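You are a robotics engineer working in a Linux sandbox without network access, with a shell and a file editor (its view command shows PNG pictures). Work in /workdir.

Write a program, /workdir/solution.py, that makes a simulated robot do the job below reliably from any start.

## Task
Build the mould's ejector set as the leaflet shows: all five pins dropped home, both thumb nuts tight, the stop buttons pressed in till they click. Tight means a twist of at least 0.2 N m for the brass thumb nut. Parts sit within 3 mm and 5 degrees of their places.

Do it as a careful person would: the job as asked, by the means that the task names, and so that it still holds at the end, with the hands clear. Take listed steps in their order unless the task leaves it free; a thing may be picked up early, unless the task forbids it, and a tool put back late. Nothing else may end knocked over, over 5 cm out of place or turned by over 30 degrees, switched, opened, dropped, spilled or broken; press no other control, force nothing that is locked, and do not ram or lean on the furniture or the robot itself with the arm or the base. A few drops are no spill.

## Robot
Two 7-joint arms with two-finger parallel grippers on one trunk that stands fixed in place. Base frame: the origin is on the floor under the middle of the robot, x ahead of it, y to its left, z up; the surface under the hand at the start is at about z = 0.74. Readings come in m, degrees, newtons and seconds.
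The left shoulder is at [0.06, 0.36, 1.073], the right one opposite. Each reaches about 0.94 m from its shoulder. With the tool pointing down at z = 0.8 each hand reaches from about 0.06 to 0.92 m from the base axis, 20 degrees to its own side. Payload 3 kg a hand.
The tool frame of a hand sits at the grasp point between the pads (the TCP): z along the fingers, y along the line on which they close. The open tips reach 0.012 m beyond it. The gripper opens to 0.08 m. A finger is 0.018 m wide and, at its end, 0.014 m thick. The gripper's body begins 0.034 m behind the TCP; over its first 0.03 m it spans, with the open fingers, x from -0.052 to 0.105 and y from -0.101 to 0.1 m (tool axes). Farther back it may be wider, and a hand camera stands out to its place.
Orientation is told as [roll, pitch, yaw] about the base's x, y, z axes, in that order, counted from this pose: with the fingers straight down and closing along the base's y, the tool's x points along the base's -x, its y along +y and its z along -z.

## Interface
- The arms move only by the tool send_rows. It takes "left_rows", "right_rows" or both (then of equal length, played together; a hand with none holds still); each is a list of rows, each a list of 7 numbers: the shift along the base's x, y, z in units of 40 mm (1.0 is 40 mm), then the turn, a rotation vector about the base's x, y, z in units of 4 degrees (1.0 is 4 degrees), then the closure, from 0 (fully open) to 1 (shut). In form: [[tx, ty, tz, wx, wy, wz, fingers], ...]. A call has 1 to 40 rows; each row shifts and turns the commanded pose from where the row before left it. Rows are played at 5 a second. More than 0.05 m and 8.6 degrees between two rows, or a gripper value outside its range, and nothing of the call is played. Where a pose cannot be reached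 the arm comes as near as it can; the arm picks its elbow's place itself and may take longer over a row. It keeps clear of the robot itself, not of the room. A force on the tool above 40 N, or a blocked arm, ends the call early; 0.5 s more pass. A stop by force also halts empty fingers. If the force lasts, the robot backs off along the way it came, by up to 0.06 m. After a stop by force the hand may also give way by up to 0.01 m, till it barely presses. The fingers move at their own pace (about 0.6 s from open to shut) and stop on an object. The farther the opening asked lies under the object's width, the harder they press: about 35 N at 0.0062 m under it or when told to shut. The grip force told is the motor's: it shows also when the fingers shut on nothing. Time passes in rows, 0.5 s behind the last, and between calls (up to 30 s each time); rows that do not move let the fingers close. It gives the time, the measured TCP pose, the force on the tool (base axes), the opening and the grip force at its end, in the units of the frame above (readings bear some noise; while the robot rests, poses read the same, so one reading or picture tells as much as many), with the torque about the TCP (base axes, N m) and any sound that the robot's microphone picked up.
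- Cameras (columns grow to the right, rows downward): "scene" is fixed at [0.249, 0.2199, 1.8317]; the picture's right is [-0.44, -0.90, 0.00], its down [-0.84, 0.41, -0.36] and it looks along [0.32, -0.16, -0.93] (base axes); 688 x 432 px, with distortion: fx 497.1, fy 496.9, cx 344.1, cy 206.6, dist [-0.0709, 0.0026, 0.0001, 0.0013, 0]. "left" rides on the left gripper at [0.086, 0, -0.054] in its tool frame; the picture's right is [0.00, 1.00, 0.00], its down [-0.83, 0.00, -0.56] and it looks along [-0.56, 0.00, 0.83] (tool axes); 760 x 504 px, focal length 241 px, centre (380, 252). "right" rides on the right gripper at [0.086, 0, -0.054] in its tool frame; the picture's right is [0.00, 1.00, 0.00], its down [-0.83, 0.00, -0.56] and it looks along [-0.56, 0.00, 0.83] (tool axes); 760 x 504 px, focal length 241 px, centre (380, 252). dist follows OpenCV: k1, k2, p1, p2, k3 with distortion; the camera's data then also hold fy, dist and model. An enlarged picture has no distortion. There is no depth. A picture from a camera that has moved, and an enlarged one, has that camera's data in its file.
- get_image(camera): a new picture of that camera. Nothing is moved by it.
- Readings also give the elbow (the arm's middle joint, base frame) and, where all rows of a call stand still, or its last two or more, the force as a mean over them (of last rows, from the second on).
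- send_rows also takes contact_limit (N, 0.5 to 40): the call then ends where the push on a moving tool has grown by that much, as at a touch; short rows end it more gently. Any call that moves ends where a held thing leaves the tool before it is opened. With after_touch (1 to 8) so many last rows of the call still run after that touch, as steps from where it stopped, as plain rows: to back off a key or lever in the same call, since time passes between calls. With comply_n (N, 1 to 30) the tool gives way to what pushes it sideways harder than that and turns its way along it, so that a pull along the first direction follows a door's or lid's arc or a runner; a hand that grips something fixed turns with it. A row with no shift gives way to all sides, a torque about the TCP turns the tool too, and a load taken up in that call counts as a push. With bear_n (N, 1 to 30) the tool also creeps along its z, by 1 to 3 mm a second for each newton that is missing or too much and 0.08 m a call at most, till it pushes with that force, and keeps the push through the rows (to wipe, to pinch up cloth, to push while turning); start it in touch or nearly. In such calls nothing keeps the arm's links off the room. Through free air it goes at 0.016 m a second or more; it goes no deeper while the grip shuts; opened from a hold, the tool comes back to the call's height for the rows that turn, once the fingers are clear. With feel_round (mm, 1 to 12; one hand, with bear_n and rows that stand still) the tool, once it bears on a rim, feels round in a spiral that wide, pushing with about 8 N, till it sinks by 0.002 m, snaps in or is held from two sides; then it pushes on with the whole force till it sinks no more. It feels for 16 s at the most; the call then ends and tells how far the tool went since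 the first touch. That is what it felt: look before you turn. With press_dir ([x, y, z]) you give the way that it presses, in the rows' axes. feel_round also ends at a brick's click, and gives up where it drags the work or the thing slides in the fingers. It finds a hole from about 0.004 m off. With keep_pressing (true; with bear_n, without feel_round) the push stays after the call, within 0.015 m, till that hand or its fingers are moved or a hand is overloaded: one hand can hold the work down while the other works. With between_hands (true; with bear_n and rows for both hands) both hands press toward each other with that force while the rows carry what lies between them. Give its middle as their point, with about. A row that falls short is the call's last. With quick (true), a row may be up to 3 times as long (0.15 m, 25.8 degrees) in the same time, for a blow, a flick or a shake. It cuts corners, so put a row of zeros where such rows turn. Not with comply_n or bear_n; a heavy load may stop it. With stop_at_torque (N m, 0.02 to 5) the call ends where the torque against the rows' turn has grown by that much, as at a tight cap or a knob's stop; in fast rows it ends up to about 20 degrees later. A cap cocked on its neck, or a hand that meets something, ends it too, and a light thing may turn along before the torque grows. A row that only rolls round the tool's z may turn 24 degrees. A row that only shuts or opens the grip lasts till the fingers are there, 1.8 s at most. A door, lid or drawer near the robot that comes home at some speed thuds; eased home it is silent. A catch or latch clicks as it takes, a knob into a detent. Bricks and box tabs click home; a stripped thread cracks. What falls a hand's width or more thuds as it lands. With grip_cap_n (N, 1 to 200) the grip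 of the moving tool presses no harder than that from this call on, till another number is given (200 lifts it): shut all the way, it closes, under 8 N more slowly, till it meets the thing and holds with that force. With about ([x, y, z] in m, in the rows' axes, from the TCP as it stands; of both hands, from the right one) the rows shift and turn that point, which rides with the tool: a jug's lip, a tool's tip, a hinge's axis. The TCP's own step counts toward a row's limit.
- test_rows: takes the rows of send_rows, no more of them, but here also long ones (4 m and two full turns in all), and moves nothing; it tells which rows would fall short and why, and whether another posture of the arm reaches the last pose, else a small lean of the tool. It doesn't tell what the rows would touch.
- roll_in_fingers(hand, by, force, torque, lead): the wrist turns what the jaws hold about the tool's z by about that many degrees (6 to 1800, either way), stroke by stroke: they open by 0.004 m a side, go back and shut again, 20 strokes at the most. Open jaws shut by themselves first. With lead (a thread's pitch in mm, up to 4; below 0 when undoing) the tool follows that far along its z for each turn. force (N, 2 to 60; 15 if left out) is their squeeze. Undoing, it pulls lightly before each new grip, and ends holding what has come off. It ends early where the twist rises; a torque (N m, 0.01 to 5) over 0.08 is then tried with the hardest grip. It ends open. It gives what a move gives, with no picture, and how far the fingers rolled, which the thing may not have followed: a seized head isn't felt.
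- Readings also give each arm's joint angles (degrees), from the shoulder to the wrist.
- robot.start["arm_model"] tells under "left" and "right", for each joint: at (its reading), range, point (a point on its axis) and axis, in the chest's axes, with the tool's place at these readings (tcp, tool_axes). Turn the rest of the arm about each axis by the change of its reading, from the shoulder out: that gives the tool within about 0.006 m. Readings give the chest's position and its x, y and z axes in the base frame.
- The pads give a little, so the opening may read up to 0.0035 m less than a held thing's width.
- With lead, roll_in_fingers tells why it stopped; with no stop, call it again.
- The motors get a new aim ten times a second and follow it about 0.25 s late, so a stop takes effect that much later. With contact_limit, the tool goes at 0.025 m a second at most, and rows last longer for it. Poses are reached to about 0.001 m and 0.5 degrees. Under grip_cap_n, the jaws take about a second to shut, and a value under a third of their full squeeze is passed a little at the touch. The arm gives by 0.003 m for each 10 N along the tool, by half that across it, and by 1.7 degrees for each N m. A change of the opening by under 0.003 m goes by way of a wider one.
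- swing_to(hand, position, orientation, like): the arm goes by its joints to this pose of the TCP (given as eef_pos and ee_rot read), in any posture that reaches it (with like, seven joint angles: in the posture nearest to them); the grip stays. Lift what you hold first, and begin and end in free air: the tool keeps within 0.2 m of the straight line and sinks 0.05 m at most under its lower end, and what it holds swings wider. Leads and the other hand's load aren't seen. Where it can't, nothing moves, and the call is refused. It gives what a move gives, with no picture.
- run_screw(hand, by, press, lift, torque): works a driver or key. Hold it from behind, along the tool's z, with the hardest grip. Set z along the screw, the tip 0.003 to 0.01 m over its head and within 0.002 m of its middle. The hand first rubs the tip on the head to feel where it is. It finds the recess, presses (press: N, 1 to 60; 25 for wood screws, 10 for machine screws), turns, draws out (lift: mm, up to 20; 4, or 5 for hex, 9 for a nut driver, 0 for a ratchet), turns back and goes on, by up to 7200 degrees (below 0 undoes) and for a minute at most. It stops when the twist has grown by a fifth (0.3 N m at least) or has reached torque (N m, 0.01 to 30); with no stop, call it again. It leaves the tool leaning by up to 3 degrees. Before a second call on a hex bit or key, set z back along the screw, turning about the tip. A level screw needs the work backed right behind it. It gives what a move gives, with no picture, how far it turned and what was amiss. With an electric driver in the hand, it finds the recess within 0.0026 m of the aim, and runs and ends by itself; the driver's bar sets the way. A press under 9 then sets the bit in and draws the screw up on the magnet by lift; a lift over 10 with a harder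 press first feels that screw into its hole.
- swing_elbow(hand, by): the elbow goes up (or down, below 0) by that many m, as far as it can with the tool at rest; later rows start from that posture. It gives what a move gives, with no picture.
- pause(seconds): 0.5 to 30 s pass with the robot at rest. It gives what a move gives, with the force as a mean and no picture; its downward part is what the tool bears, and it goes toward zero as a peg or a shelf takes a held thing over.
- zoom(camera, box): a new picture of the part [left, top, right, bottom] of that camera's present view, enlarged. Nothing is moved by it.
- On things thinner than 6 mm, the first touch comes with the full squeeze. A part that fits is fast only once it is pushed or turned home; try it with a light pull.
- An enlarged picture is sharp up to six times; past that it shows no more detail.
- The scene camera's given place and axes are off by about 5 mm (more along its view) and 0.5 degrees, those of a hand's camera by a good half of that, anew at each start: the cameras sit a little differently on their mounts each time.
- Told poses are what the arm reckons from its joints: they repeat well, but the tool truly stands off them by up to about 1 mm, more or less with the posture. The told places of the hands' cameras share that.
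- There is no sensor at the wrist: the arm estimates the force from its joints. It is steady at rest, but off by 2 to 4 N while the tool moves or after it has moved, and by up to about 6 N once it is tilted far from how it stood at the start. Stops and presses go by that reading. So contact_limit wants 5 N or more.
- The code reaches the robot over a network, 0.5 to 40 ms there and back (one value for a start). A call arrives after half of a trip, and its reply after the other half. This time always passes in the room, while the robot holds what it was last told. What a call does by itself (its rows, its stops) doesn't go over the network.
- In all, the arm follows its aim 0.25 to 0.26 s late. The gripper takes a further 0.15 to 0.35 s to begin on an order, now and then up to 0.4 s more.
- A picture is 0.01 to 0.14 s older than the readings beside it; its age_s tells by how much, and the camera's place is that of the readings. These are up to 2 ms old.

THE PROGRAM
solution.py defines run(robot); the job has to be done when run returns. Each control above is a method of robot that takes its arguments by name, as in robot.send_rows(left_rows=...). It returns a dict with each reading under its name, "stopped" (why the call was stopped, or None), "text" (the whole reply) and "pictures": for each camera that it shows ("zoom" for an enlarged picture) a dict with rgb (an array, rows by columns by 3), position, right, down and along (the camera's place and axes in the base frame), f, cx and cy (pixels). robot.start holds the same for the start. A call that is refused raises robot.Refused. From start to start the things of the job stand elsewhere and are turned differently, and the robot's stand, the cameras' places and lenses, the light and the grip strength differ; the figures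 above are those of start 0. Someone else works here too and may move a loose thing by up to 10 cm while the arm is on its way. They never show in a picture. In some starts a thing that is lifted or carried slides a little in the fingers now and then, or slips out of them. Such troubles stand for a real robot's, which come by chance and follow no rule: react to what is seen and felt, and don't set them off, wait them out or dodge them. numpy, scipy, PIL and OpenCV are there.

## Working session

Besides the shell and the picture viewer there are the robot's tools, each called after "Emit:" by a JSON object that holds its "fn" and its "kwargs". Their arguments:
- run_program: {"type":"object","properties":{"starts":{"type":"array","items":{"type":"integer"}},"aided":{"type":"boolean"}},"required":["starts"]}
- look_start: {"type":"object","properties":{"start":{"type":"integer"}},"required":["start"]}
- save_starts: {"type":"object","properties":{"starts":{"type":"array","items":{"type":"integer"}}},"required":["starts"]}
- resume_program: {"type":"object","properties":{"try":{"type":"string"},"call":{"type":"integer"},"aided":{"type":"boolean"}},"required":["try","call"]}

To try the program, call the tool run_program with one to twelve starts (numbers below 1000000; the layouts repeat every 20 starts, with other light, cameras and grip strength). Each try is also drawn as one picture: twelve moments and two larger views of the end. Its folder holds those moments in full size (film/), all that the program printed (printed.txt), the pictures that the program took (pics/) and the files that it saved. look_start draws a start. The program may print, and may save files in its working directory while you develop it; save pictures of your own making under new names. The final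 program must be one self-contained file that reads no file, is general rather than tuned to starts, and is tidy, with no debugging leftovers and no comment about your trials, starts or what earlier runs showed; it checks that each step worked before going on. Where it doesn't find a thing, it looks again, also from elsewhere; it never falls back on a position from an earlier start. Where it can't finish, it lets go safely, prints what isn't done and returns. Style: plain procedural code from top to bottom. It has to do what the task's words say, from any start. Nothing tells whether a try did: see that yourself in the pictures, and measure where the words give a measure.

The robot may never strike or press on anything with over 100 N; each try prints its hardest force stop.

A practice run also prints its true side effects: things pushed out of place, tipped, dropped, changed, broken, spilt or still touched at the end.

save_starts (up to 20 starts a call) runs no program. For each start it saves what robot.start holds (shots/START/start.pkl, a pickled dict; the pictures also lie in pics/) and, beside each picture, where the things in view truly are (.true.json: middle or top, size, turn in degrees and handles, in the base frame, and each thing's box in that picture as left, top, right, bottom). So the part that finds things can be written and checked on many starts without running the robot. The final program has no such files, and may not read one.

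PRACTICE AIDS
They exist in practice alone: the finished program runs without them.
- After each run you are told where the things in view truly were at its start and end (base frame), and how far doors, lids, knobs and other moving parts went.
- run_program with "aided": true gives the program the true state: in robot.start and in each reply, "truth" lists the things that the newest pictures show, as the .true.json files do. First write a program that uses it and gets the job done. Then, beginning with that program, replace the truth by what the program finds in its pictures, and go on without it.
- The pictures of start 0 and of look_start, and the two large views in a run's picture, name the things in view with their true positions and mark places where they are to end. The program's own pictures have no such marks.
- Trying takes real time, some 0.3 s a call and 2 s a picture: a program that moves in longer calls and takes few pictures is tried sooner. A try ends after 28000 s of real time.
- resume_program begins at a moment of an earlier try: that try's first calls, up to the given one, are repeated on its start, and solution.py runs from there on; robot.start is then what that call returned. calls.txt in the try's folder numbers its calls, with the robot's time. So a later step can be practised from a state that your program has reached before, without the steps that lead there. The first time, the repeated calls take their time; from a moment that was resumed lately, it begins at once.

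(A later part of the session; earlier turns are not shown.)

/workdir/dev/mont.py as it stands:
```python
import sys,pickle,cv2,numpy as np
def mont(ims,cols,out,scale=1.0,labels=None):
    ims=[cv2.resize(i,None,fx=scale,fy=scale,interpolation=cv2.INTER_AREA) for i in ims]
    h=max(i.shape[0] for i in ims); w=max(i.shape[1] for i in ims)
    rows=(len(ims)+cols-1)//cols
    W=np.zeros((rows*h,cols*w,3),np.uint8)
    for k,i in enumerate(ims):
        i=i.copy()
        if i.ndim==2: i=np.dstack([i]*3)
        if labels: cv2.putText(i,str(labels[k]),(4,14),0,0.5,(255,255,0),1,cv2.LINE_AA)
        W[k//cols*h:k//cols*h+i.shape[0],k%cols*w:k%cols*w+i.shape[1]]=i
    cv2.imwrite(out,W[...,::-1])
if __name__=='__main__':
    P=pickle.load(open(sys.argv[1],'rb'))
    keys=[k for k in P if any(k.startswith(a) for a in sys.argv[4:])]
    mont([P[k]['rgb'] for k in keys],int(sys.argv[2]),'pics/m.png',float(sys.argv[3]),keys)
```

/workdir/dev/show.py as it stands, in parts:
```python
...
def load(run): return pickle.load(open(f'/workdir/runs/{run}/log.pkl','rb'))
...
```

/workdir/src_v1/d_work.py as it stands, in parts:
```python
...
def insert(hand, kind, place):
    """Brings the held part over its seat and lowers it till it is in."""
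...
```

```bash
cd /workdir && cat src/d_work.py; cat src/z_dev.py; cat dev/mk.py
```

```text
# ---------------------------------------------------------------- getting to know the table

def survey(everywhere=False):
    """Looks the table over from above with both hands, from further places while something is missing."""
    views = []
    stations = [("left", 520, 120), ("left", 560, 420), ("right", 440, -100), ("right", 560, -420),
                ("right", 650, -200), ("right", 380, -380), ("left", 670, 380), ("left", 380, 300), ("left", 600, 100)]
    for number, (hand, x, y) in enumerate(stations):
        if number >= 4 and not everywhere and all(len(world["things"][kind]) >= wanted(kind) for kind in COUNT):
            break
        pose = np.array([0, 0, 0, 0, 20, 0], float)
        pose[:3] = (x, y, TABLE + (480 if number < 4 else 420)) - apply(tool_of(pose), CAMERA_AT)
        world["closure"][hand] = 0.0
        head_for(hand, pose)
        views.append(look(hand))
        if number == 3 and not world["things"]["leaflet"]:
            world["things"]["leaflet"] = [find_leaflet(views)[0]]
        for kinds in (("core", "rack"), ("red", "green", "rail", "spring", "nut")):
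            for view in views if number == 3 else views[-1:] if number > 3 else []:
                notice(view, kinds)


def over(hand, point, z, yaw=None, turns=(0, 25, -25, 50, -50, 80, -80, 115, -115, 150, -150)):
    """A pose with the tool straight down over a point, at the yaw asked for or the nearest that has room."""
    yaw = pose_now(hand)[3] if yaw is None else yaw
    points, blocks = hand_points(80), obstacles()
    inward = np.array([60, 360 * SIDE[hand]]) - point[:2]
    options = [(tool_of([*(point[:2] + back * inward / np.linalg.norm(inward)), z, yaw + turn, 0, 0]), abs(turn) / 10 + back / 4)
               for back in (0, 25, 50) for turn in turns]
    cost, best = min((pose_cost(hand, tool, points, blocks) + extra, i) for i, (tool, extra) in enumerate(options))
    return pose_of(hand, options[best][0]) if cost < np.inf else None


def calibrate(hand):
    """Works out how a hand's camera truly sits, from the core plate's holes seen from several sides."""
    holes = np.array([(x, y, CORE_TOP - TABLE) for x, y in PIN_HOLES + [(0, 0)]], float)
    sightings, used = [], 0
    for turn, rise, ahead, aside in ((0, 200, 0, 90), (-85, 100, 50, -60), (10, 95, -20, -70), (95, 150, 30, 70),
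                                     (40, 150, 0, 0), (-50, 170, 20, 50), (80, 120, 0, -50)):
        core = world["things"]["core"][0]
        yaw = middle_yaw(hand, core[:3, 3]) + turn * SIDE[hand]
        pose = over(hand, apply(frame(*core[:3, 3], yaw), (ahead, aside, 0)), CORE_TOP + rise, yaw, (0, 15, -15, 30, -30))
        if used >= 4 or pose is None:
            continue
        travel(hand, pose)
        view = look(hand, around("core", core, -25))
        found = find_core(view) or find_core(look(hand))
        if not found:
            continue
        if distance(found[0][:, 3], core[:, 3]) > 20:
            sightings, used = [], 0
        core = world["things"]["core"][0] = turned_like(found[0], core)
        seen = [(view, hole, hole_pixel(view, apply(core, hole))) for hole in holes]
        seen = [sighting for sighting in seen if sighting[2] is not None]
        sightings += seen
        used += len(seen) >= 4
    if used < 3:
        raise Trouble("the %s camera could not see the core plate's holes" % hand)

    def misses(values):
        found = [0.015 * values[:3], 0.2 * values[3:6]]
        for view, hole, pixel in sightings:
            point = apply(frame(values[6], values[7], TABLE, values[8]), hole)
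            seen = project(camera_view(view["raw"], view["tool"], values[:6]), point)
            found.append((seen - pixel) * np.linalg.norm(point - view["at"]) / view["f"])
        return np.concatenate(found)

    solved = least_squares(misses, np.r_[np.zeros(6), core[:2, 3], heading(core)], loss="soft_l1", f_scale=0.2)
    world["correction"][hand] = solved.x[:6]
    world["things"]["core"] = [frame(*solved.x[6:8], TABLE, solved.x[8])]
    return solved


# ---------------------------------------------------------------- taking a part

def grasps(kind):
    """Ways to hold an upright part: (the tool's pose in the part's frame, a cost)."""
    height = HANDLING[kind]["height"]
    pitches = (0,) if kind in ("pin", "sprue", "button") else (0, 12, -12, 24, -24)
    shifts = {"green": (0, 8, -8, 16, -16), "rail": (0, 10, -10)}.get(kind, (0,))
    found = []
    for pitch, shift in itertools.product(pitches, shifts):
        lift = 12 * np.cos(np.radians(pitch)) + 9 * abs(np.sin(np.radians(pitch))) - 12
        found.append((tool_of([shift, 0, height + lift, 90 if kind == "red" else 0, pitch, 0]),
                      abs(pitch) * (0.8 if kind == "nut" else 0.4) + abs(shift) * 0.6))
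    return found


def best_turn(hand, kind, pose, grasp, opening, blocks, yaw=None):
    """Of the ways to turn a grasp round a part that looks the same so turned, the best: (cost, tool)."""
    points, options = hand_points(opening), []
    for turn in range(0, 360, 10 if kind in ROUND else 180):
        tool = pose @ frame(0, 0, 0, turn) @ grasp
        swing = 0 if yaw is None else abs(pose_of(hand, tool)[3] - yaw) / 40
        options.append((pose_cost(hand, tool, points, blocks) + swing, tool))
    return min(options, key=lambda option: option[0])


def plan_grasp(kind, pose, goal, hands=HANDS):
    """The hand and tool pose that take a part with the most room, both here and at its goal."""
    handling, best = HANDLING[kind], (np.inf, None, None)
    here, there = obstacles(but=pose), obstacles(but=pose)
    for hand in hands:
        for grasp, cost in sorted(grasps(kind), key=lambda option: option[1]):
            cost += (hand != world["busy"]) * 2 + max(-SIDE[hand] * pose[1, 3], 0) / 40
            if cost < best[0]:
                taking, tool = best_turn(hand, kind, pose, grasp, handling["wide"], here, pose_now(hand)[3])
                cost += taking
            if cost < best[0]:
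                cost += best_turn(hand, kind, goal @ frame(0, 0, handling["drop"]), grasp, handling["loose"], there)[0]
            if cost < best[0]:
                best = (cost, hand, tool)
    return best


def nearest(poses, pose, within):
    near = [other for other in poses if distance(other[:, 3], pose[:, 3]) < within]
    return min(near, key=lambda other: distance(other[:, 3], pose[:, 3])) if near else None


def forget(kind, pose):
    """Strikes a part off the list of those that lie about."""
    world["things"][kind] = [other for other in world["things"][kind] if distance(other[:, 3], pose[:, 3]) > 10]
    for rack in world["things"]["rack"] if kind in RACK_SLOTS else []:
        world["racked"][kind] = [slot for slot in world["racked"][kind] if distance(apply(rack, (*slot, 0)), pose[:, 3]) > 10]


def inspect(hand, kind, pose, yaw):
    """Looks down on a part and what stands round it; returns its pose, or None if it is not there."""
    spot = over(hand, pose[:3, 3], TABLE + 215, yaw)
    if spot is None:
        raise Mishap("no place to look at the %s from" % kind)
    travel(hand, spot)
    view = look(hand, apply(frame(*pose[:2, 3], TABLE + 30, spot[3]), corners((-150, -190, 0), (130, 190, 0))))
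    notice(view)
    if kind in RACK_SLOTS:
        rack, share = fit(view, "rack", world["things"]["rack"][0], (8, 8, 0, 3, 0, 0))
        if share < 0.4:
            return None
        world["things"]["rack"] = [rack]
        return nearest(loose(kind), pose, 25)
    seen = nearest(find(view, kind), pose, 25)
    if seen is None:
        forget(kind, pose)
        return None
    seen = fit(view, kind, seen, (5, 5, 0, 0 if kind in ROUND else 3, 0, 0))[0]
    forget(kind, seen)
    world["things"][kind].append(seen)
    return seen


def fetch(kind, goal):
    """Finds a part of this kind, takes it and lifts it; returns the hand that holds it."""
    handling = HANDLING[kind]
    if not loose(kind):
        survey()
    if not loose(kind):
        raise Trouble("no %s is to be seen" % kind)
    (_, hand, tool), pose = min(((plan_grasp(kind, pose, goal), pose) for pose in loose(kind)), key=lambda plan: plan[0][0])
    if hand is None:
        hand, tool = ("left" if pose[1, 3] > 0 else "right"), tool_of([*pose[:3, 3], 0, 0, 0])
    world["closure"][hand] = 1 - handling["wide"] / 80
    pose = inspect(hand, kind, pose, pose_of(hand, tool)[3])
    if pose is None:
        raise Mishap("the %s is not where it was" % kind)
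    _, hand, tool = plan_grasp(kind, pose, goal, [hand])
    if hand is None:
        raise Trouble("there is no room to take the %s" % kind)

    top = pose[2, 3] + (35 if kind == "red" else SIZE[kind][2])
    target = pose_of(hand, tool)
    travel(hand, raised(target, top + 30))
    view = look(hand, around(kind, pose, 10))
    closer, share = fit(view, kind, pose, (3, 3, 0, 0 if kind in ROUND else 1.5, 0, 0))
    if share < 0.3:
        raise Mishap("the %s has moved" % kind)
    if kind == "spring":
        closer = pose
    target = pose_of(hand, closer @ inverse(pose) @ tool)
    glide(hand, raised(target, top + 18))
    settle(hand, raised(target, top + 18), within=0.6)
    glide(hand, target, step=5, contact_limit=8)
    if pose_now(hand)[2] > target[2] + 2.5:
        glide(hand, raised(pose_now(hand), top + 40))
        raise Mishap("the fingers met something on the way down to the %s" % kind)
    set_opening(hand, 0)
    if not -4 < opening_now(hand) - handling["width"] < 2:
        set_opening(hand, handling["wide"])
        glide(hand, raised(pose_now(hand), top + 40))
        raise Mishap("the fingers did not close on the %s" % kind)
    forget(kind, pose)
    world["held"] = {"hand": hand, "kind": kind, "width": opening_now(hand), "grip": centred(inverse(tool_now(hand)) @ closer, kind)}
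    now = pose_now(hand)
    glide(hand, raised(now, now[2] + (48 if kind in ("pin", "sprue") else 25)), step=12)
    return hand


def centred(grip, kind):
    """A part's pose in the tool's frame once the pads have pushed it to the middle and squared it."""
    grip = grip.copy()
    grip[1, 3] = 0
    if kind not in ROUND:
        way = grip[:3, 0 if kind == "red" else 1]
        way = way * np.sign(way[1])
        grip[:3, :3] = Rotation.from_rotvec(np.cross(way, (0, 1, 0))).as_matrix() @ grip[:3, :3]
    return grip


# ---------------------------------------------------------------- putting a part in

def measure_grip(hand):
    """Sees how the part lies in the fingers now; it may have slid."""
    held, tool = world["held"], tool_now(hand)
    kind, pose = held["kind"], tool @ held["grip"]
    view = look(hand, around(kind, pose, 6))
    if kind in ("red", "green", "rail"):
        seen, share = fit(view, kind, pose, (7, 0.5, 7, 0.3, 7, 0.3), about=tool)
        if share > 0.3:
            held["grip"] = inverse(tool) @ seen
    else:
        fit(view, kind, pose, (1, 0.3, 0.3, 0, 0.3, 0), about=tool)


def guide_pose(kind):
    """The part that this kind is aimed by, and where that should be."""
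    guide = HANDLING[kind]["guide"]
    return guide, seat((0, 0, {"core": TABLE, "red": RED_TOP - 12, "green": RED_TOP}[guide]))


def aim(hand, kind, place):
    """Measures the set from where the hand is; returns the seat of the part that it holds."""
    guide, pose = guide_pose(kind)
    goal = seat(place)
    close_up = apply(goal, corners((-45, -45, 0), (45, 45, 0)) + (0, 0, pose[2, 3] + SIZE[guide][2] - goal[2, 3]))
    view = look(hand, close_up if kind in ROUND and guide != "core" else around(guide, pose, 8))
    hidden = [around(kind, tool_now(hand) @ world["held"]["grip"], 1)]
    hidden += [around(name, seat(spot), 0) for name, spot in world["built"] if spot[2] + SIZE[name][2] > pose[2, 3] + SIZE[guide][2] + 1]
    seen, share = fit(view, guide, pose, (4, 4, 1.2, 1.5, 0, 0), hidden=hidden)
    if share < 0.3:
        return goal
    return seen @ inverse(pose) @ goal


def insert(hand, kind, place):
    """Brings the held part over its seat and lowers it till it is in."""
    handling, held = HANDLING[kind], world["held"]
    lowest = seat(place) @ frame(0, 0, handling["drop"])
    tool = best_turn(hand, kind, lowest, inverse(held["grip"]), handling["loose"], obstacles(), pose_now(hand)[3])[1]
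    turn = inverse(lowest) @ tool @ held["grip"]

    def tool_at(goal, rise):
        return pose_of(hand, goal @ frame(0, 0, rise) @ turn @ inverse(held["grip"]))

    spot = tool_at(seat(place), handling["entry"] + 12)
    if kind not in ROUND:
        toward = tool[:2, 3] - seat((0, 0, 0))[:2, 3] if kind == "rail" else (200, 0) - tool[:2, 3]
        aside = (-55, 0, 0) if kind == "red" else (-30, (45 if kind == "rail" else 75) * np.sign(tool[:2, 1] @ toward), 0)
        spot = clear_of_all(hand, raised(pose_of(hand, tool_of(spot) @ frame(*aside)), spot[2] + 35))
    travel(hand, spot)
    goal = aim(hand, kind, place)
    if kind not in ROUND:
        travel(hand, tool_at(goal, handling["entry"] + 12))
    for attempt, (dx, dy) in enumerate([(0, 0), (0, 0), (0.7, 0), (-0.7, 0), (0, 0.7), (0, -0.7), (1.4, 0), (-1.4, 0)]):
        measure_grip(hand)
        if attempt == 1 and kind in ROUND:
            goal = aim(hand, kind, place)
        nudge = [*(tool_now(hand)[:2, :2] @ (dx, dy)), 0, 0, 0, 0]
        start, end = tool_at(goal, handling["entry"] + 3) + nudge, tool_at(goal, handling["drop"]) + nudge
        glide(hand, start)
        settle(hand, start, held["grip"][:3, 3])
        now = pose_now(hand)
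        glide(hand, raised(now, end[2] - (0 if kind in ("pin", "sprue") else 3)), step=4, contact_limit=8)
        short = pose_now(hand)[2] - end[2]
        print("   short", round(short, 1), bool(world["reading"]["stopped"]), world["reading"][hand + "_contact_force"])
        if short < {"button": 6, "nut": 2.5}.get(kind, 3):
            return goal
        glide(hand, raised(pose_now(hand), start[2] + 6), step=12)
    raise Trouble("the %s does not go in" % kind)


def let_go(hand, kind):
    world["held"] = None
    set_opening(hand, HANDLING[kind]["loose"])
    now = pose_now(hand)
    glide(hand, raised(now, now[2] + 40), step=12)


def sweep(hand, point):
    """The lowest and highest yaw between which the open hand can turn freely over a point."""
    points, blocks, middle = hand_points(36), obstacles(), middle_yaw(hand, point)
    yaws = middle + np.arange(-132, 133, 12)
    free = [gaps(apply(tool_of([*point, yaw, 0, 0]), points), blocks).min() > 1 for yaw in yaws]
    runs = [list(group) for is_free, group in itertools.groupby(zip(yaws, free), lambda pair: pair[1]) if is_free]
    if not runs:
        raise Trouble("there is no room to turn the nut")
    longest = max(runs, key=len)
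    return longest[0][0], longest[-1][0]


def twist_rows(angle, step, closure):
    """Rows that turn the hand about its own axis; shut on a nut, it sinks with the thread."""
    count = int(np.ceil(abs(angle) / step + 1e-6))
    return [[0, 0, (angle / 360 if closure == 1 else 0) / 40 / count, 0, 0, angle / 4 / count, closure]] * count


def resisting_twist(hand):
    """Turns the nut on in small steps; returns the greatest twist that it bore, in N m."""
    readings = []
    for opening, steps in ((36, 4), (0, 12)):
        set_opening(hand, opening)
        for _ in range(steps):
            play(hand, twist_rows(-3, 1.6, world["closure"][hand]))
            readings.append(world["reading"][hand + "_ft_torque"][2])
    print("   twist", np.array(readings))
    return max(readings[4:]) - np.mean(readings[:4])


def tighten(hand, goal):
    """Runs the nut that the hand holds on its stud down, stroke by stroke, and turns it tight."""
    world["held"] = None
    low, high = sweep(hand, apply(goal, (0, 0, 22)))
    turned, due = 0.0, False
    if abs(pose_now(hand)[4]) > 3:
        let_go(hand, "nut")
        travel(hand, np.array([*apply(goal, (0, 0, 45)), high, 0, 0]))
    elif pose_now(hand)[3] > low + 20:
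        turned = pose_now(hand)[3] - low
        play(hand, twist_rows(-turned, 12, 1), stop_at_torque=0.4)
    while turned < 2 * NUT_TURN:
        world["closure"][hand] = closure = 1 - 36 / 80
        play(hand, [[0] * 6 + [closure]] * 2 + twist_rows(high - pose_now(hand)[3], 23, closure))
        start = np.array([*apply(goal, (0, 0, 16 + max(NUT_TURN - turned, 0) / 360)), high, 0, 0])
        if abs(pose_now(hand) - start).max() > 1.2:
            glide(hand, start, step=8)
            settle(hand, start, within=0.6)
        tight = due and resisting_twist(hand) >= 0.2
        set_opening(hand, 0)
        left = pose_now(hand)[3] - low
        if tight:
            play(hand, twist_rows(-min(left, 45), 5, 1))
            return
        play(hand, twist_rows(-(left if due else min(left, NUT_TURN + 25 - turned)), 23, 1), stop_at_torque=0.4)
        turned += high - pose_now(hand)[3]
        due = turned > NUT_TURN
    raise Trouble("the nut does not come tight")


def clicked():
    return world["heard"][-1:] in (["snap"], ["click"])


def press(hand):
    """Presses on the button under the hand, harder and harder, till it clicks."""
    for force in (14, 22, 32):
        if not clicked():
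            stay(hand, 8, bear_n=force)


def build(kind, place):
    for _ in range(6):
        try:
            hand = fetch(kind, seat(place))
            world["heard"] = []
            goal = insert(hand, kind, place)
            if kind == "nut":
                tighten(hand, goal)
            if kind == "button":
                press(hand)
            let_go(hand, kind)
            world["built"].append((kind, place))
            if kind not in ("spring", "pin"):
                travel(hand, raised(pose_now(hand), CORE_TOP + 150))
                look(hand, around("red", seat((0, 0, RED_TOP)), 45))
            return
        except Mishap as mishap:
            print("Trying again:", mishap)
            if world["held"]:
                raise Trouble(mishap)
    raise Trouble("the %s could not be put in" % kind)


def start(robot):
    world.clear()
    world.update(robot=robot, reading=robot.start, held=None, busy="right", built=[], balance={}, heard=[],
                 things={kind: [] for kind in SIZE}, racked={kind: list(slots) for kind, slots in RACK_SLOTS.items()},
                 closure={hand: 0.0 for hand in HANDS}, correction={hand: np.zeros(6) for hand in HANDS})


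def run(robot):
    start(robot)
    try:
        survey()
        for hand in ("left", "right"):
            calibrate(hand)
        for kind, place in STEPS:
            build(kind, place)
    except (Trouble, Mishap) as trouble:
        print("Not done:", trouble)
    park(world["busy"])


# ================= development harness
import pickle as _pk, time as _time, traceback as _tb, copy as _copy
np.set_printoptions(precision=2, suppress=True, linewidth=170)
import builtins as _bi
_F = open("detail.txt", "w")
def print(*a, **k):
    _bi.print(*a, **k, file=_F, flush=True)
    t = " ".join(map(str, a))
    if not t.startswith(("    fit", "      #", "   got", "   short", "==", "survey", "calibrate", "   twist")) and t: _bi.print(("#%d " % _L["n"] + t)[:1500 if "Traceback" in t else 170])
_L = {"n": 0, "log": [], "snap": {}}
class _Robot:
    def __init__(s, r): s.r = r; s.start = r.start; s.Refused = r.Refused
    def __getattr__(s, name):
        def call(**k):
            _L["n"] += 1
            t0 = _time.time()
            out = getattr(s.r, name)(**k)
            _L.setdefault("wall", []).append((_L["n"], name, t0, _time.time(), out.get("clock")))
            extra = [l for l in out["text"].split("\n") if not l.startswith(("left", "right", "chest", "clock")) and l.strip()]
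            if name in ("send_rows", "roll_in_fingers") and extra and not (len(extra) == 1 and "contact_limit" in k and "as much as was asked" in extra[0]):
                print("      #%d" % _L["n"], name, " | ".join(extra)[:260])
            _L["log"].append(("call", _L["n"], name, {a: b for a, b in k.items() if "rows" not in a}, {a: b for a, b in out.items() if a not in ("pictures", "arm_model")}))
            return out
        return call
_develop = develop
def develop(hand, picture, tool, opening):
    v = _develop(hand, picture, tool, opening); v["n"] = _L["n"]
    _L["log"].append(("view", _L["n"], hand, {k: x for k, x in picture.items() if k != "rgb"}, tool, opening, world["correction"][hand].copy(), world["balance"][hand]))
    return v
_fit = fit
def fit(view, kind, pose, spans, about=None, hidden=()):
    t = _time.process_time(); out, share = _fit(view, kind, pose, spans, about, hidden)
    A = pose if about is None else about
    D = inverse(A) @ out @ inverse(pose) @ A
    if kind != "hole":
        print("    fit #%d %s%s" % (view["n"], kind, "" if about is None else " held"), D[:3, 3], Rotation.from_matrix(D[:3, :3]).as_euler("xyz", degrees=True), "share %.2f" % share, out[:3, 3].round(1), "%.1fs" % (_time.process_time() - t))
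    _L["log"].append(("fit", view["n"], kind, pose, spans, about, hidden, out, share))
    return out, share
_calibrate = calibrate
def calibrate(hand):
    s = _calibrate(hand); print("calibrate", hand, s.x, "rms %.2f" % np.sqrt((s.fun[6:] ** 2).mean()), len(s.fun[6:]) // 2); return s
_survey = survey
def survey(*a, **k):
    _survey(*a, **k); print("survey #%d" % _L["n"], {k: [(*p[:2, 3].round().astype(int).tolist(), round(heading(p))) for p in v] for k, v in world["things"].items() if v})
_build = build
def build(kind, place):
    _L["snap"][_L["n"]] = _copy.deepcopy({k: v for k, v in world.items() if k not in ("robot", "reading")})
    print("== %s %s  #%d t=%.0f" % (kind, place, _L["n"], world["reading"]["clock"])); return _build(kind, place)
_fetch = fetch
def fetch(*a, **k):
    h = _fetch(*a, **k); print("   got #%d" % _L["n"], h, pose_now(h).round(1), "w %.1f" % opening_now(h)); return h
_play = play
def play(hand, rows, **o):
    a = pose_now(hand) if "reading" in world else None
    try:
        return _play(hand, rows, **o)
    except Mishap as m:
        b = pose_now(hand); print("   SLIP #%d" % _L["n"], m, a.round(), b.round())
        up = raised(b, max(b[2], 1000)); up[4:] = 0; world["closure"][hand] = 0.0
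        glide(hand, raised(b, up[2]), up)
        look(hand); look(hand, np.r_[corners((a[0] - 120, a[1] - 120, 740), (a[0] + 120, a[1] + 120, 760))])
        for t in _L["log"][-2][4].get("truth", []):
            if str(m).split()[1] in t["name"] and np.hypot(1000 * t["centre"][0] - a[0], 1000 * t["centre"][1] - a[1]) < 300: print("      truth", t["name"], t["centre"], t["yaw"], t["tilt"], t["foot_top_z"])
        raise
_run = run
_RESUME = None
def run(robot):
    global start, survey, calibrate, STEPS
    if _RESUME:
        _start, _s, _c = start, survey, calibrate
        def start(r):
            _start(r); world.update(_pk.loads(_RESUME[1])); world.setdefault("heard", []); _L["n"] = _RESUME[0]
        def survey(*a, **k):
            globals()["survey"] = _s
        def calibrate(h): pass
        STEPS = [s for s in STEPS if s not in _pk.loads(_RESUME[1])["built"]]
    try:
        _run(_Robot(robot))
    except Exception:
        print(_tb.format_exc())
    finally:
        _pk.dump(_L, open("log.pkl", "wb"))
    print("calls", _L["n"], "cpu %.0f" % _time.process_time(), "built", len(world["built"]))
    print(("." * 99 + "\n") * 0, end="")
"""mk.py [final | RUN CALL]: writes solution.py from src/"""
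import glob,sys,pickle
fs=sorted(glob.glob('/workdir/src/[a-y]_*.py'))
s=''.join(open(f).read() for f in fs)
if sys.argv[1:]!=['final']:
    z=open('/workdir/src/z_dev.py').read()
    if len(sys.argv)>2:
        L=pickle.load(open(f'/workdir/runs/{sys.argv[1]}/log.pkl','rb')); n=int(sys.argv[2])
        z=z.replace('_RESUME = None','_RESUME = (%d, %r)'%(n,pickle.dumps(L['snap'][n])))
    s+=z
open('/workdir/solution.py','w').write(s)
compile(s,'solution.py','exec')
```

View /workdir/start0/pics/000_scene.png

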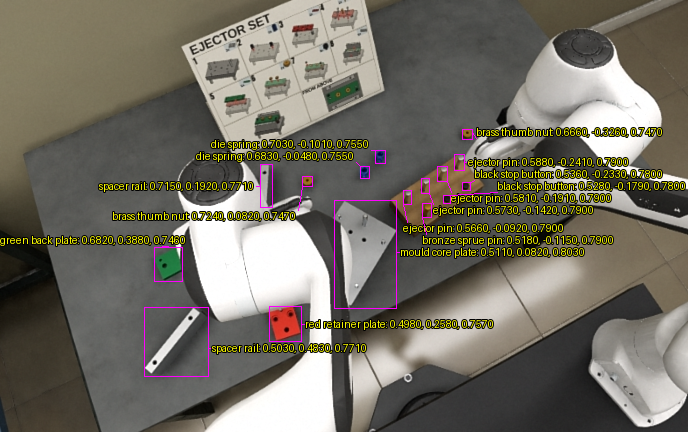

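```bash
cd /workdir && cat dev/show.py dev/multi.py dev/calls.py dev/lay.py dev/x_drop.py dev/t2.py; ls runs; nproc; free -g
```

```text
"""show.py RUN cols scale n1 n2 ... : pictures by call number with the fits drawn"""
import pickle,sys,glob,cv2,numpy as np
sys.path.insert(0,'/workdir/dev')
from mont import mont
exec(''.join(open(f).read() for f in sorted(glob.glob('/workdir/src/[a-y]_*.py'))))
np.set_printoptions(precision=2,suppress=True,linewidth=170)
def load(run): return pickle.load(open(f'/workdir/runs/{run}/log.pkl','rb'))
def getview(run,L,n,corr=None):
    _,_,hand,pic,tool,op,c,bal=[e for e in L['log'] if e[0]=='view' and e[1]==n][0]
    fs=sorted((f for f in glob.glob(f'/workdir/runs/{run}/pics/*.png') if not f.split('/')[-1].startswith('000_')),key=lambda f:int(f.split('/')[-1].split('_')[0]))
    order=[e[1] for e in L['log'] if e[0]=='call' and e[2] in('zoom','get_image')]
    f=fs[len(fs)-len(order)+order.index(n)]
    pic=dict(pic,rgb=cv2.imread(f)[...,::-1].copy())
    world.setdefault('correction',{})[hand]=c if corr is None else corr; world.setdefault('balance',{})[hand]=bal
    world.setdefault('things',{k:[] for k in SIZE})
    return develop(hand,pic,tool,op)
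def draw(im,v,kind,pose,col,r=1):
    P,_=edges(kind,apply(inverse(pose),v['at']))
    for q in project(v,apply(pose,P)): cv2.circle(im,(int((q[0]-.5)*8),int((q[1]-.5)*8)),int(8*r),col,-1,cv2.LINE_AA,3)
if __name__=='__main__':
    run=sys.argv[1]; L=load(run); ims=[]; ns=list(map(int,sys.argv[4:]))
    for n in ns:
        v=getview(run,L,n); im=v['raw']['rgb'].copy()
        for e in L['log']:
            if e[0]=='fit' and e[1]==n:
                draw(im,v,e[2],e[3],(255,255,0)); draw(im,v,e[2],e[7],(0,255,255),1.5)
        ims.append(im)
    mont(ims,int(sys.argv[2]),'/workdir/pics/m.png',float(sys.argv[3]),ns)
"""multi.py cols scale RUN:n ... : pictures of several runs"""
import sys; sys.path.insert(0,'/workdir/dev')
from show import *
ims=[];names=[];Ls={}
for a in sys.argv[3:]:
    run,n=a.split(':'); n=int(n); run=run if '_' in run else run.replace('s','_start')
    if run not in Ls: Ls[run]=load(run)
    L=Ls[run]; v=getview(run,L,n); im=v['raw']['rgb'].copy()
    for e in L['log']:
        if e[0]=='fit' and e[1]==n: draw(im,v,e[2],e[3],(255,255,0)); draw(im,v,e[2],e[7],(0,255,255),1.5)
    ims.append(im); names.append(a)
mont(ims,int(sys.argv[1]),'/workdir/pics/m.png',float(sys.argv[2]),names)
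"""calls.py RUN n0 n1 : readings per call"""
import pickle,sys,numpy as np
np.set_printoptions(precision=1,suppress=True,linewidth=200)
L=pickle.load(open(f'/workdir/runs/{sys.argv[1]}/log.pkl','rb')); a,b=int(sys.argv[2]),int(sys.argv[3])
hands=sys.argv[4:] or ['left','right']
for e in L['log']:
    if e[0]=='call' and a<=e[1]<=b:
        r=e[4]; s=''
        for h in hands:
            if h+'_eef_pos' in r:
                s+=' %s %s %s w%.1f F%s J%s'%(h[0],1000*np.array(r[h+'_eef_pos']),np.array(r[h+'_ee_rot']),1000*r[h+'_width'],np.array(r[h+'_contact_force']),np.array(r[h+'_joint angles']).round().astype(int))
        ex=[l for l in r['text'].split('\n') if not l.startswith(("left","right","chest","clock")) and l.strip()]
        print(e[1],e[2][:6],e[3],'t%.0f'%r.get('clock',0),s,'|'.join(ex)[:150] if e[2]!='zoom' else '')
import json,pickle,numpy as np,cv2,sys
sys.path.insert(0,'dev')
from mont import mont
def things(s):
    th={}
    for c in ['scene','left','right']:
        for t in json.load(open(f'shots/{s}/pics/000_{c}.true.json'))['things']:
            th[(t['name'],tuple(t['centre']))]=t
    return list(th.values())
def box(c,yaw,x0,x1,y0,y1):
    a=np.radians(yaw); R=np.array([[np.cos(a),-np.sin(a)],[np.sin(a),np.cos(a)]])
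    return np.array([[x0,y0],[x1,y0],[x1,y1],[x0,y1]])@R.T+np.array(c[:2])
def gap(A,B):
    best=-9
    for Q in (A,B):
        for i in range(2):
            e=Q[i+1]-Q[i]; n=np.array([-e[1],e[0]])/np.hypot(*e)
            a=A@n;b=B@n; best=max(best,a.min()-b.max(),b.min()-a.max())
    return best
if __name__=='__main__':
  ims=[]
  for s in range(20):
    T=things(s); im=np.full((330,600,3),255,np.uint8)
    px=lambda Q:np.int32(np.c_[(0.6-Q[:,1])*500,(0.9-Q[:,0])*500])
    for t in T:
        t['poly']=box(t['centre'],t['yaw'],-t['size'][0]/2,t['size'][0]/2,-t['size'][1]/2,t['size'][1]/2)
        col={'red':(255,0,0),'gre':(0,160,0),'die':(0,0,255),'bra':(200,150,0)}.get(t['name'][:3],(90,90,90))
        cv2.fillPoly(im,[px(t['poly'])],col)
    out=[]
    for t in T:
        if t['name'][:3] in('red','gre'):
            best={}
            for off in (0,0.02,-0.02,0.04,-0.04,0.06,-0.06):
              for fl in (0,180):
                a=np.radians(t['yaw']); c=np.array(t['centre'][:2])+off*np.array([np.cos(a),np.sin(a)])
                H=[box(c,t['yaw']+fl,-0.033,0.033,-0.103,0.103),box(c,t['yaw']+fl,-0.107,0,-0.025,0.025)]
                g=min((gap(h,o['poly']),o['name'][:5]) for h in H for o in T if o['foot_top_z'][1]>0.786)
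                if abs(off) not in best or g>best[abs(off)]: best[abs(off)]=g
            out.append(t['name'][:3]+' '+' '.join(f"{int(v[0]*1000)}{v[1][0]}" for k,v in best.items()))
        if t['name'][:3] in('die','bra'):
            ok=0
            for y in range(0,360,10):
                H=[box(t['centre'],y,-0.033,0.033,-0.103,0.103),box(t['centre'],y,-0.107,0,-0.025,0.025)]
                g=min(gap(h,o['poly']) for h in H for o in T if o['foot_top_z'][1]>0.786)
                ok+=g>0.005
            out.append(f"{t['name'][:3]}{ok}")
    print(s,len(T),out); ims.append(im)
  mont(ims,4,'pics/m.png',0.8,list(range(20)))

# ---- drop experiment
def _exp():
    rng = np.random.default_rng(int(abs(world["things"]["core"][0][0, 3]) * 100))
    for kind in ("rail", "spring", "nut", "button", "pin", "button", "sprue", "pin", "spring", "nut", "rail"):
        place = [p for k, p in STEPS if k == kind][0]
        try:
            hand = fetch(kind, seat(place))
        except (Mishap, Trouble) as m:
            print("no", kind, m); world["held"] = None; continue
        a = pose_now(hand); world["held"] = None
        up = rng.uniform(15, 110); side = rng.random() < 0.5
        b = raised(a, a[2] + up)
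        glide(hand, b, step=20)
        if side:
            ang = rng.uniform(0, 2 * np.pi); d = 10 * np.array([np.cos(ang), np.sin(ang), 0])
            play(hand, [[*(d / 40), 0, 0, 0, 1.0]] * 1 + [[*(d / 40), 0, 0, 0, 0.5]] * 5)
        world["closure"][hand] = 0.5; stay(hand, 5)
        heard = world["reading"]["text"].count("thud")
        c = pose_now(hand)
        try:
            travel(hand, over(hand, c[:3], TABLE + 260))
            v = look(hand, apply(frame(*c[:2], TABLE, pose_now(hand)[3]), corners((-170, -220, 0), (140, 220, 0))))
        except Exception as m:
            print("no look", m); continue
        name = {"sprue": "sprue", "pin": "ejector"}.get(kind, kind)
        T = [t for t in _L["log"][-2][4].get("truth", []) if name in t["name"]]
        T.sort(key=lambda t: (t["tilt"] < 5, np.hypot(1000 * t["centre"][0] - c[0], 1000 * t["centre"][1] - c[1])))
        seen = world.setdefault("seen", [])
        T = [t for t in T if not any(np.allclose(t["centre"], q, atol=0.002) for q in seen)]
        if not T: print("   twist drop", kind, "gone"); continue
        t = T[0]; seen.append(t["centre"]); p = 1000 * np.array(t["centre"])
        n0 = _L["n"]
        try:
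            travel(hand, over(hand, p, max(p[2] + 120, 880)))
            look(hand, corners(p - (60, 60, 10), p + (60, 60, 10)) if kind != "rail" else corners(p - (110, 110, 10), p + (110, 110, 10)))
        except Exception as m:
            print("no close look", m)
        print("   twist drop", kind, "up %.0f" % up, "side" if side else "", "moved %.0f" % distance(p, a), t["centre"], t["yaw"], t["tilt"], t["foot_top_z"], "pics", n0, _L["n"])
        _L["snap"][_L["n"]] = _copy.deepcopy({k: v for k, v in world.items() if k not in ("robot", "reading")})
STEPS0 = STEPS
def build(kind, place):
    if not world.get("did"):
        world["did"] = True; _exp()
import sys; sys.path.insert(0,'dev')
from show import *
def hole_pixel(view, point):
    grey=view["rgb"].mean(2); pose=point.copy()
    offsets=np.stack(np.meshgrid(*[np.arange(-9,9.1,0.25)]*2,[0]),-1)[:,:,0]
    rad=np.linalg.norm(offsets,axis=2)
    for _ in range(3):
        patch=sample(grey,project(view,pose+offsets))
        lo,hi=np.median(patch[rad<2.5]),np.median(patch[(rad>7)&(rad<9)])
        w=np.clip((0.7*hi+0.3*lo-patch)/(0.4*(hi-lo)),0,1)*(rad<7.5)
        pose=pose+(w[...,None]*offsets).sum((0,1))/w.sum()
    return project(view,pose),np.sqrt(w.sum()/16/np.pi)
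run='018_start0'; L=load(run)
holes = np.array([(x, y, CORE_TOP - TABLE) for x, y in PIN_HOLES + [(0, 0)]], float)
for hand,ns in (('left',[13,15,17,19]),('right',[22,24,26,28])):
    S=[]
    for n in ns:
        v=getview(run,L,n)
        core=turned_like(find_core(v)[0],frame(511.46,82.66,740,122.15))
        for h in holes: S.append((v,h,*hole_pixel(v,apply(core,h))))
    for mode in (0,1):
        def misses(values):
            found = [0.02 * values[:3], 0.2 * values[3:6]]
            for view, hole, pixel,_ in S:
                point = apply(frame(values[6], values[7], TABLE, values[8]), hole)
                raw=dict(view['raw'])
                if mode:
                    T=view['tool']; raw['position']=apply(T,CAMERA_AT)/1000; raw['right'],raw['down'],raw['along']=CAMERA_AXES@T[:3,:3].T
                seen = project(camera_view(hand, raw, values[:6]), point)
                found.append((seen - pixel) * np.linalg.norm(point - view["at"]) / view["f"])
            return np.concatenate(found)
        s=least_squares(misses,np.r_[np.zeros(6),511,82,122],loss='soft_l1',f_scale=0.2); print(mode,s.x,np.sqrt((s.fun[6:]**2).mean()))
        print(s.fun[6:].reshape(-1,10))
    print(np.array([x[3] for x in S]).reshape(-1,5))
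002_start0
003_start0
004_start0
005_start0
006_start0
007_start0
008_start0
009_start0
010_start0
011_start0
012_start0
013_start0
014_start0
015_start0
016_start0
017_start0
017_start1
017_start2
017_start3
017_start4
017_start5
017_start6
017_start7
017_start8
017_start9
018_start0
019_start1
019_start2
019_start3
020_start1
021_start10
021_start11
021_start12
021_start13
021_start14
021_start15
021_start4
021_start5
021_start6
021_start7
021_start8
021_start9
022_start11
022_start12
022_start9
023_start13
023_start16
023_start17
023_start18
023_start4
023_start6
024_start22
024_start23
024_start24
024_start26
024_start27
024_start32
024_start33
024_start34
024_start36
024_start37
024_start38
024_start39
025_start22
025_start24
025_start27
025_start34
025_start39
2
               total        used        free      shared  buff/cache   available
Mem:               3           0           3           0           0           3
Swap:              0           0           0
```

```bash
cd /workdir && cat > /tmp/raw.py <<'E'
import sys; sys.path.insert(0,'/workdir/dev')
import glob,pickle,cv2,numpy as np
from mont import mont
ims=[];names=[]
for a in sys.argv[3:]:
    run,n=a.split(':'); n=int(n); run=run if '_' in run else run.replace('s','_start')
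    L=pickle.load(open(f'/workdir/runs/{run}/log.pkl','rb'))
    fs=sorted((f for f in glob.glob(f'/workdir/runs/{run}/pics/*.png') if not f.split('/')[-1].startswith('000_')),key=lambda f:int(f.split('/')[-1].split('_')[0]))
    order=[e[1] for e in L['log'] if e[0]=='call' and e[2] in('zoom','get_image')]
    ims.append(cv2.imread(fs[len(fs)-len(order)+order.index(n)])[...,::-1].copy()); names.append(a)
mont(ims,int(sys.argv[1]),'/workdir/pics/m.png',float(sys.argv[2]),names)
E
cp /tmp/raw.py dev/raw.py; python3 dev/raw.py 3 0.62 023s17:59 023s17:61 023s18:40 023s18:42 023s13:122 023s13:124 023s4:106 023s4:154 023s6:130 023s18:151 023s17:125 023s17:140; grep -h "twist drop" runs/023_*/detail.txt | cut -c1-170
```

```text
   twist drop rail up 56  moved 0 [0.631, 0.314, 0.771] 125.0 0 [0.74, 0.802] pics 44 46
   twist drop spring up 68  moved 0 [0.426, 0.015, 0.755] 129.0 0 [0.74, 0.77] pics 58 60
   twist drop nut up 106 side moved 22 [0.281, -0.058, 0.747] 108.0 0 [0.74, 0.755] pics 73 75
   twist drop button up 61  moved 0 [0.492, -0.333, 0.78] -62.0 2 [0.771, 0.79] pics 91 93
   twist drop pin up 107 side moved 89 [0.516, -0.188, 0.745] 17.0 88 [0.735, 0.755] pics 106 108
   twist drop button up 48 side moved 25 [0.472, -0.308, 0.789] -61.0 0 [0.78, 0.798] pics 122 124
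   twist drop sprue up 21 side moved 70 [0.383, -0.278, 0.747] 79.0 88 [0.735, 0.758] pics 137 139
   twist drop pin up 91 side moved 121 [0.522, -0.442, 0.746] -59.0 88 [0.736, 0.756] pics 153 155
   twist drop spring up 41 side moved 20 [0.412, 0.028, 0.755] 129.0 0 [0.74, 0.77] pics 168 170
   twist drop nut up 107 side moved 29 [0.269, -0.084, 0.747] 108.0 0 [0.74, 0.755] pics 183 185
   twist drop rail up 67 side moved 17 [0.451, 0.568, 0.771] 119.0 0 [0.74, 0.802] pics 43 45
   twist drop spring up 28 side moved 21 [0.599, -0.348, 0.755] -56.0 0 [0.74, 0.77] pics 59 61
   twist drop nut up 51  moved 1 [0.458, -0.164, 0.747] 38.0 0 [0.74, 0.755] pics 74 76
   twist drop button up 109  moved 1 [0.61, -0.221, 0.78] -76.0 0 [0.771, 0.789] pics 88 90
   twist drop pin up 52  moved 1 [0.657, -0.135, 0.79] -87.0 0 [0.746, 0.834] pics 102 104
   twist drop sprue up 18 side moved 122 [0.485, -0.122, 0.747] -87.0 88 [0.737, 0.756] pics 124 126
   twist drop pin up 45  moved 1 [0.655, -0.083, 0.79] -87.0 0 [0.746, 0.834] pics 138 140
   twist drop spring up 101  moved 288 [0.495, -0.078, 0.755] 112.0 0 [0.74, 0.77] pics 152 154
   twist drop nut up 53  moved 341 [0.763, -0.01, 0.747] -46.0 0 [0.74, 0.755] pics 166 168
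   twist drop rail up 63 side moved 18 [0.823, 0.356, 0.771] -7.0 0 [0.74, 0.802] pics 182 184
   twist drop rail up 41 side moved 16 [0.624, 0.159, 0.771] -170.0 0 [0.74, 0.802] pics 43 45
   twist drop spring up 67  moved 26 [0.553, -0.534, 0.749] 115.0 90 [0.736, 0.763] pics 59 61
   twist drop nut up 59 side moved 25 [0.525, -0.486, 0.747] 66.0 0 [0.74, 0.755] pics 74 76
   twist drop button up 50  moved 1 [0.538, -0.351, 0.78] -104.0 0 [0.771, 0.789] pics 89 91
   twist drop pin up 101  moved 1 [0.608, -0.279, 0.79] -89.0 0 [0.746, 0.834] pics 103 105
   twist drop sprue up 77 side moved 90 [0.487, -0.277, 0.747] 36.0 88 [0.735, 0.759] pics 125 127
   twist drop pin up 40 side moved 172 [0.517, -0.093, 0.746] -34.0 88 [0.734, 0.757] pics 140 142
   twist drop nut up 85 side moved 19 [0.534, -0.47, 0.747] 67.0 0 [0.74, 0.755] pics 159 161
   twist drop rail up 39  moved 1 [0.44, 0.362, 0.771] -113.0 0 [0.74, 0.802] pics 174 176
   twist drop rail up 49  moved 48 [0.591, 0.019, 0.749] 168.0 90 [0.74, 0.758] pics 40 42
   twist drop spring up 82 side moved 26 [0.625, -0.116, 0.755] -30.0 0 [0.74, 0.77] pics 55 57
   twist drop nut up 74 side moved 19 [0.728, -0.353, 0.747] -49.0 0 [0.74, 0.755] pics 70 72
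   twist drop button up 91  moved 2 [0.457, -0.346, 0.78] -93.0 0 [0.771, 0.789] pics 85 87
   twist drop pin up 76 side moved 73 [0.486, -0.333, 0.786] -24.0 88 [0.775, 0.796] pics 100 102
   twist drop button up 45 side moved 18 [0.451, -0.277, 0.789] -94.0 0 [0.78, 0.798] pics 117 119
   twist drop sprue up 101  moved 1 [0.463, -0.228, 0.79] -101.0 0 [0.746, 0.834] pics 136 138
   twist drop pin up 38 side moved 29 [0.485, -0.216, 0.824] -94.0 0 [0.78, 0.868] pics 151 153
   twist drop spring up 35 side moved 24 [0.377, -0.211, 0.755] 109.0 0 [0.74, 0.77] pics 169 171
   twist drop nut up 94  moved 0 [0.345, -0.3, 0.747] -23.0 0 [0.74, 0.755] pics 184 186
   twist drop rail up 102  moved 1 [0.41, 0.05, 0.771] -1.0 0 [0.74, 0.802] pics 198 200
   twist drop rail up 80 side moved 25 [0.712, 0.394, 0.771] -23.0 0 [0.74, 0.802] pics 46 48
   twist drop spring up 50 side moved 24 [0.589, 0.009, 0.755] 98.0 0 [0.74, 0.77] pics 61 63
   twist drop nut up 72 side moved 27 [0.447, -0.196, 0.747] -44.0 0 [0.74, 0.755] pics 77 79
   twist drop button up 53  moved 1 [0.573, -0.3, 0.78] -87.0 0 [0.771, 0.789] pics 91 93
   twist drop pin up 102 side moved 100 [0.715, -0.298, 0.746] 119.0 88 [0.735, 0.757] pics 106 108
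   twist drop button up 55  moved 1 [0.57, -0.245, 0.78] -87.0 0 [0.771, 0.789] pics 125 127
   twist drop sprue up 73  moved 1 [0.566, -0.181, 0.79] -82.0 0 [0.746, 0.834] pics 139 141
   twist drop pin up 52 side moved 70 [0.567, -0.214, 0.784] -39.0 90 [0.774, 0.794] pics 154 156
   twist drop spring up 60 side moved 28 [0.518, -0.172, 0.755] -151.0 0 [0.74, 0.77] pics 169 171
   twist drop nut up 91 side moved 28 [0.386, -0.186, 0.747] 62.0 0 [0.74, 0.755] pics 184 186
   twist drop rail up 49 side moved 23 [0.389, 0.489, 0.771] -60.0 0 [0.74, 0.802] pics 201 203
   twist drop rail up 41  moved 1 [0.461, 0.485, 0.771] 173.0 0 [0.74, 0.802] pics 41 43
   twist drop spring up 59 side moved 25 [0.373, -0.23, 0.755] -140.0 0 [0.74, 0.77] pics 57 59
   twist drop nut up 95  moved 1 [0.488, -0.37, 0.747] -165.0 0 [0.74, 0.755] pics 72 74
   twist drop button up 86  moved 1 [0.513, -0.292, 0.78] -80.0 0 [0.771, 0.789] pics 86 88
   twist drop pin up 31 side moved 116 [0.663, -0.198, 0.746] -84.0 88 [0.737, 0.755] pics 101 103
   twist drop button up 49  moved 0 [0.503, -0.238, 0.78] -80.0 0 [0.771, 0.789] pics 115 117
   twist drop sprue up 60 side moved 68 [0.542, -0.129, 0.803] -18.0 64 [0.774, 0.832] pics 130 132
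   twist drop pin up 70 side moved 136 [0.697, -0.266, 0.746] -79.0 88 [0.734, 0.757] pics 145 147
   twist drop spring up 87 side moved 24 [0.35, -0.228, 0.755] -141.0 0 [0.74, 0.77] pics 160 162
   twist drop nut up 53 side moved 27 [0.494, -0.395, 0.747] -165.0 0 [0.74, 0.755] pics 176 178
   twist drop rail up 56  moved 0 [0.729, 0.43, 0.771] 117.0 0 [0.74, 0.802] pics 191 193
```

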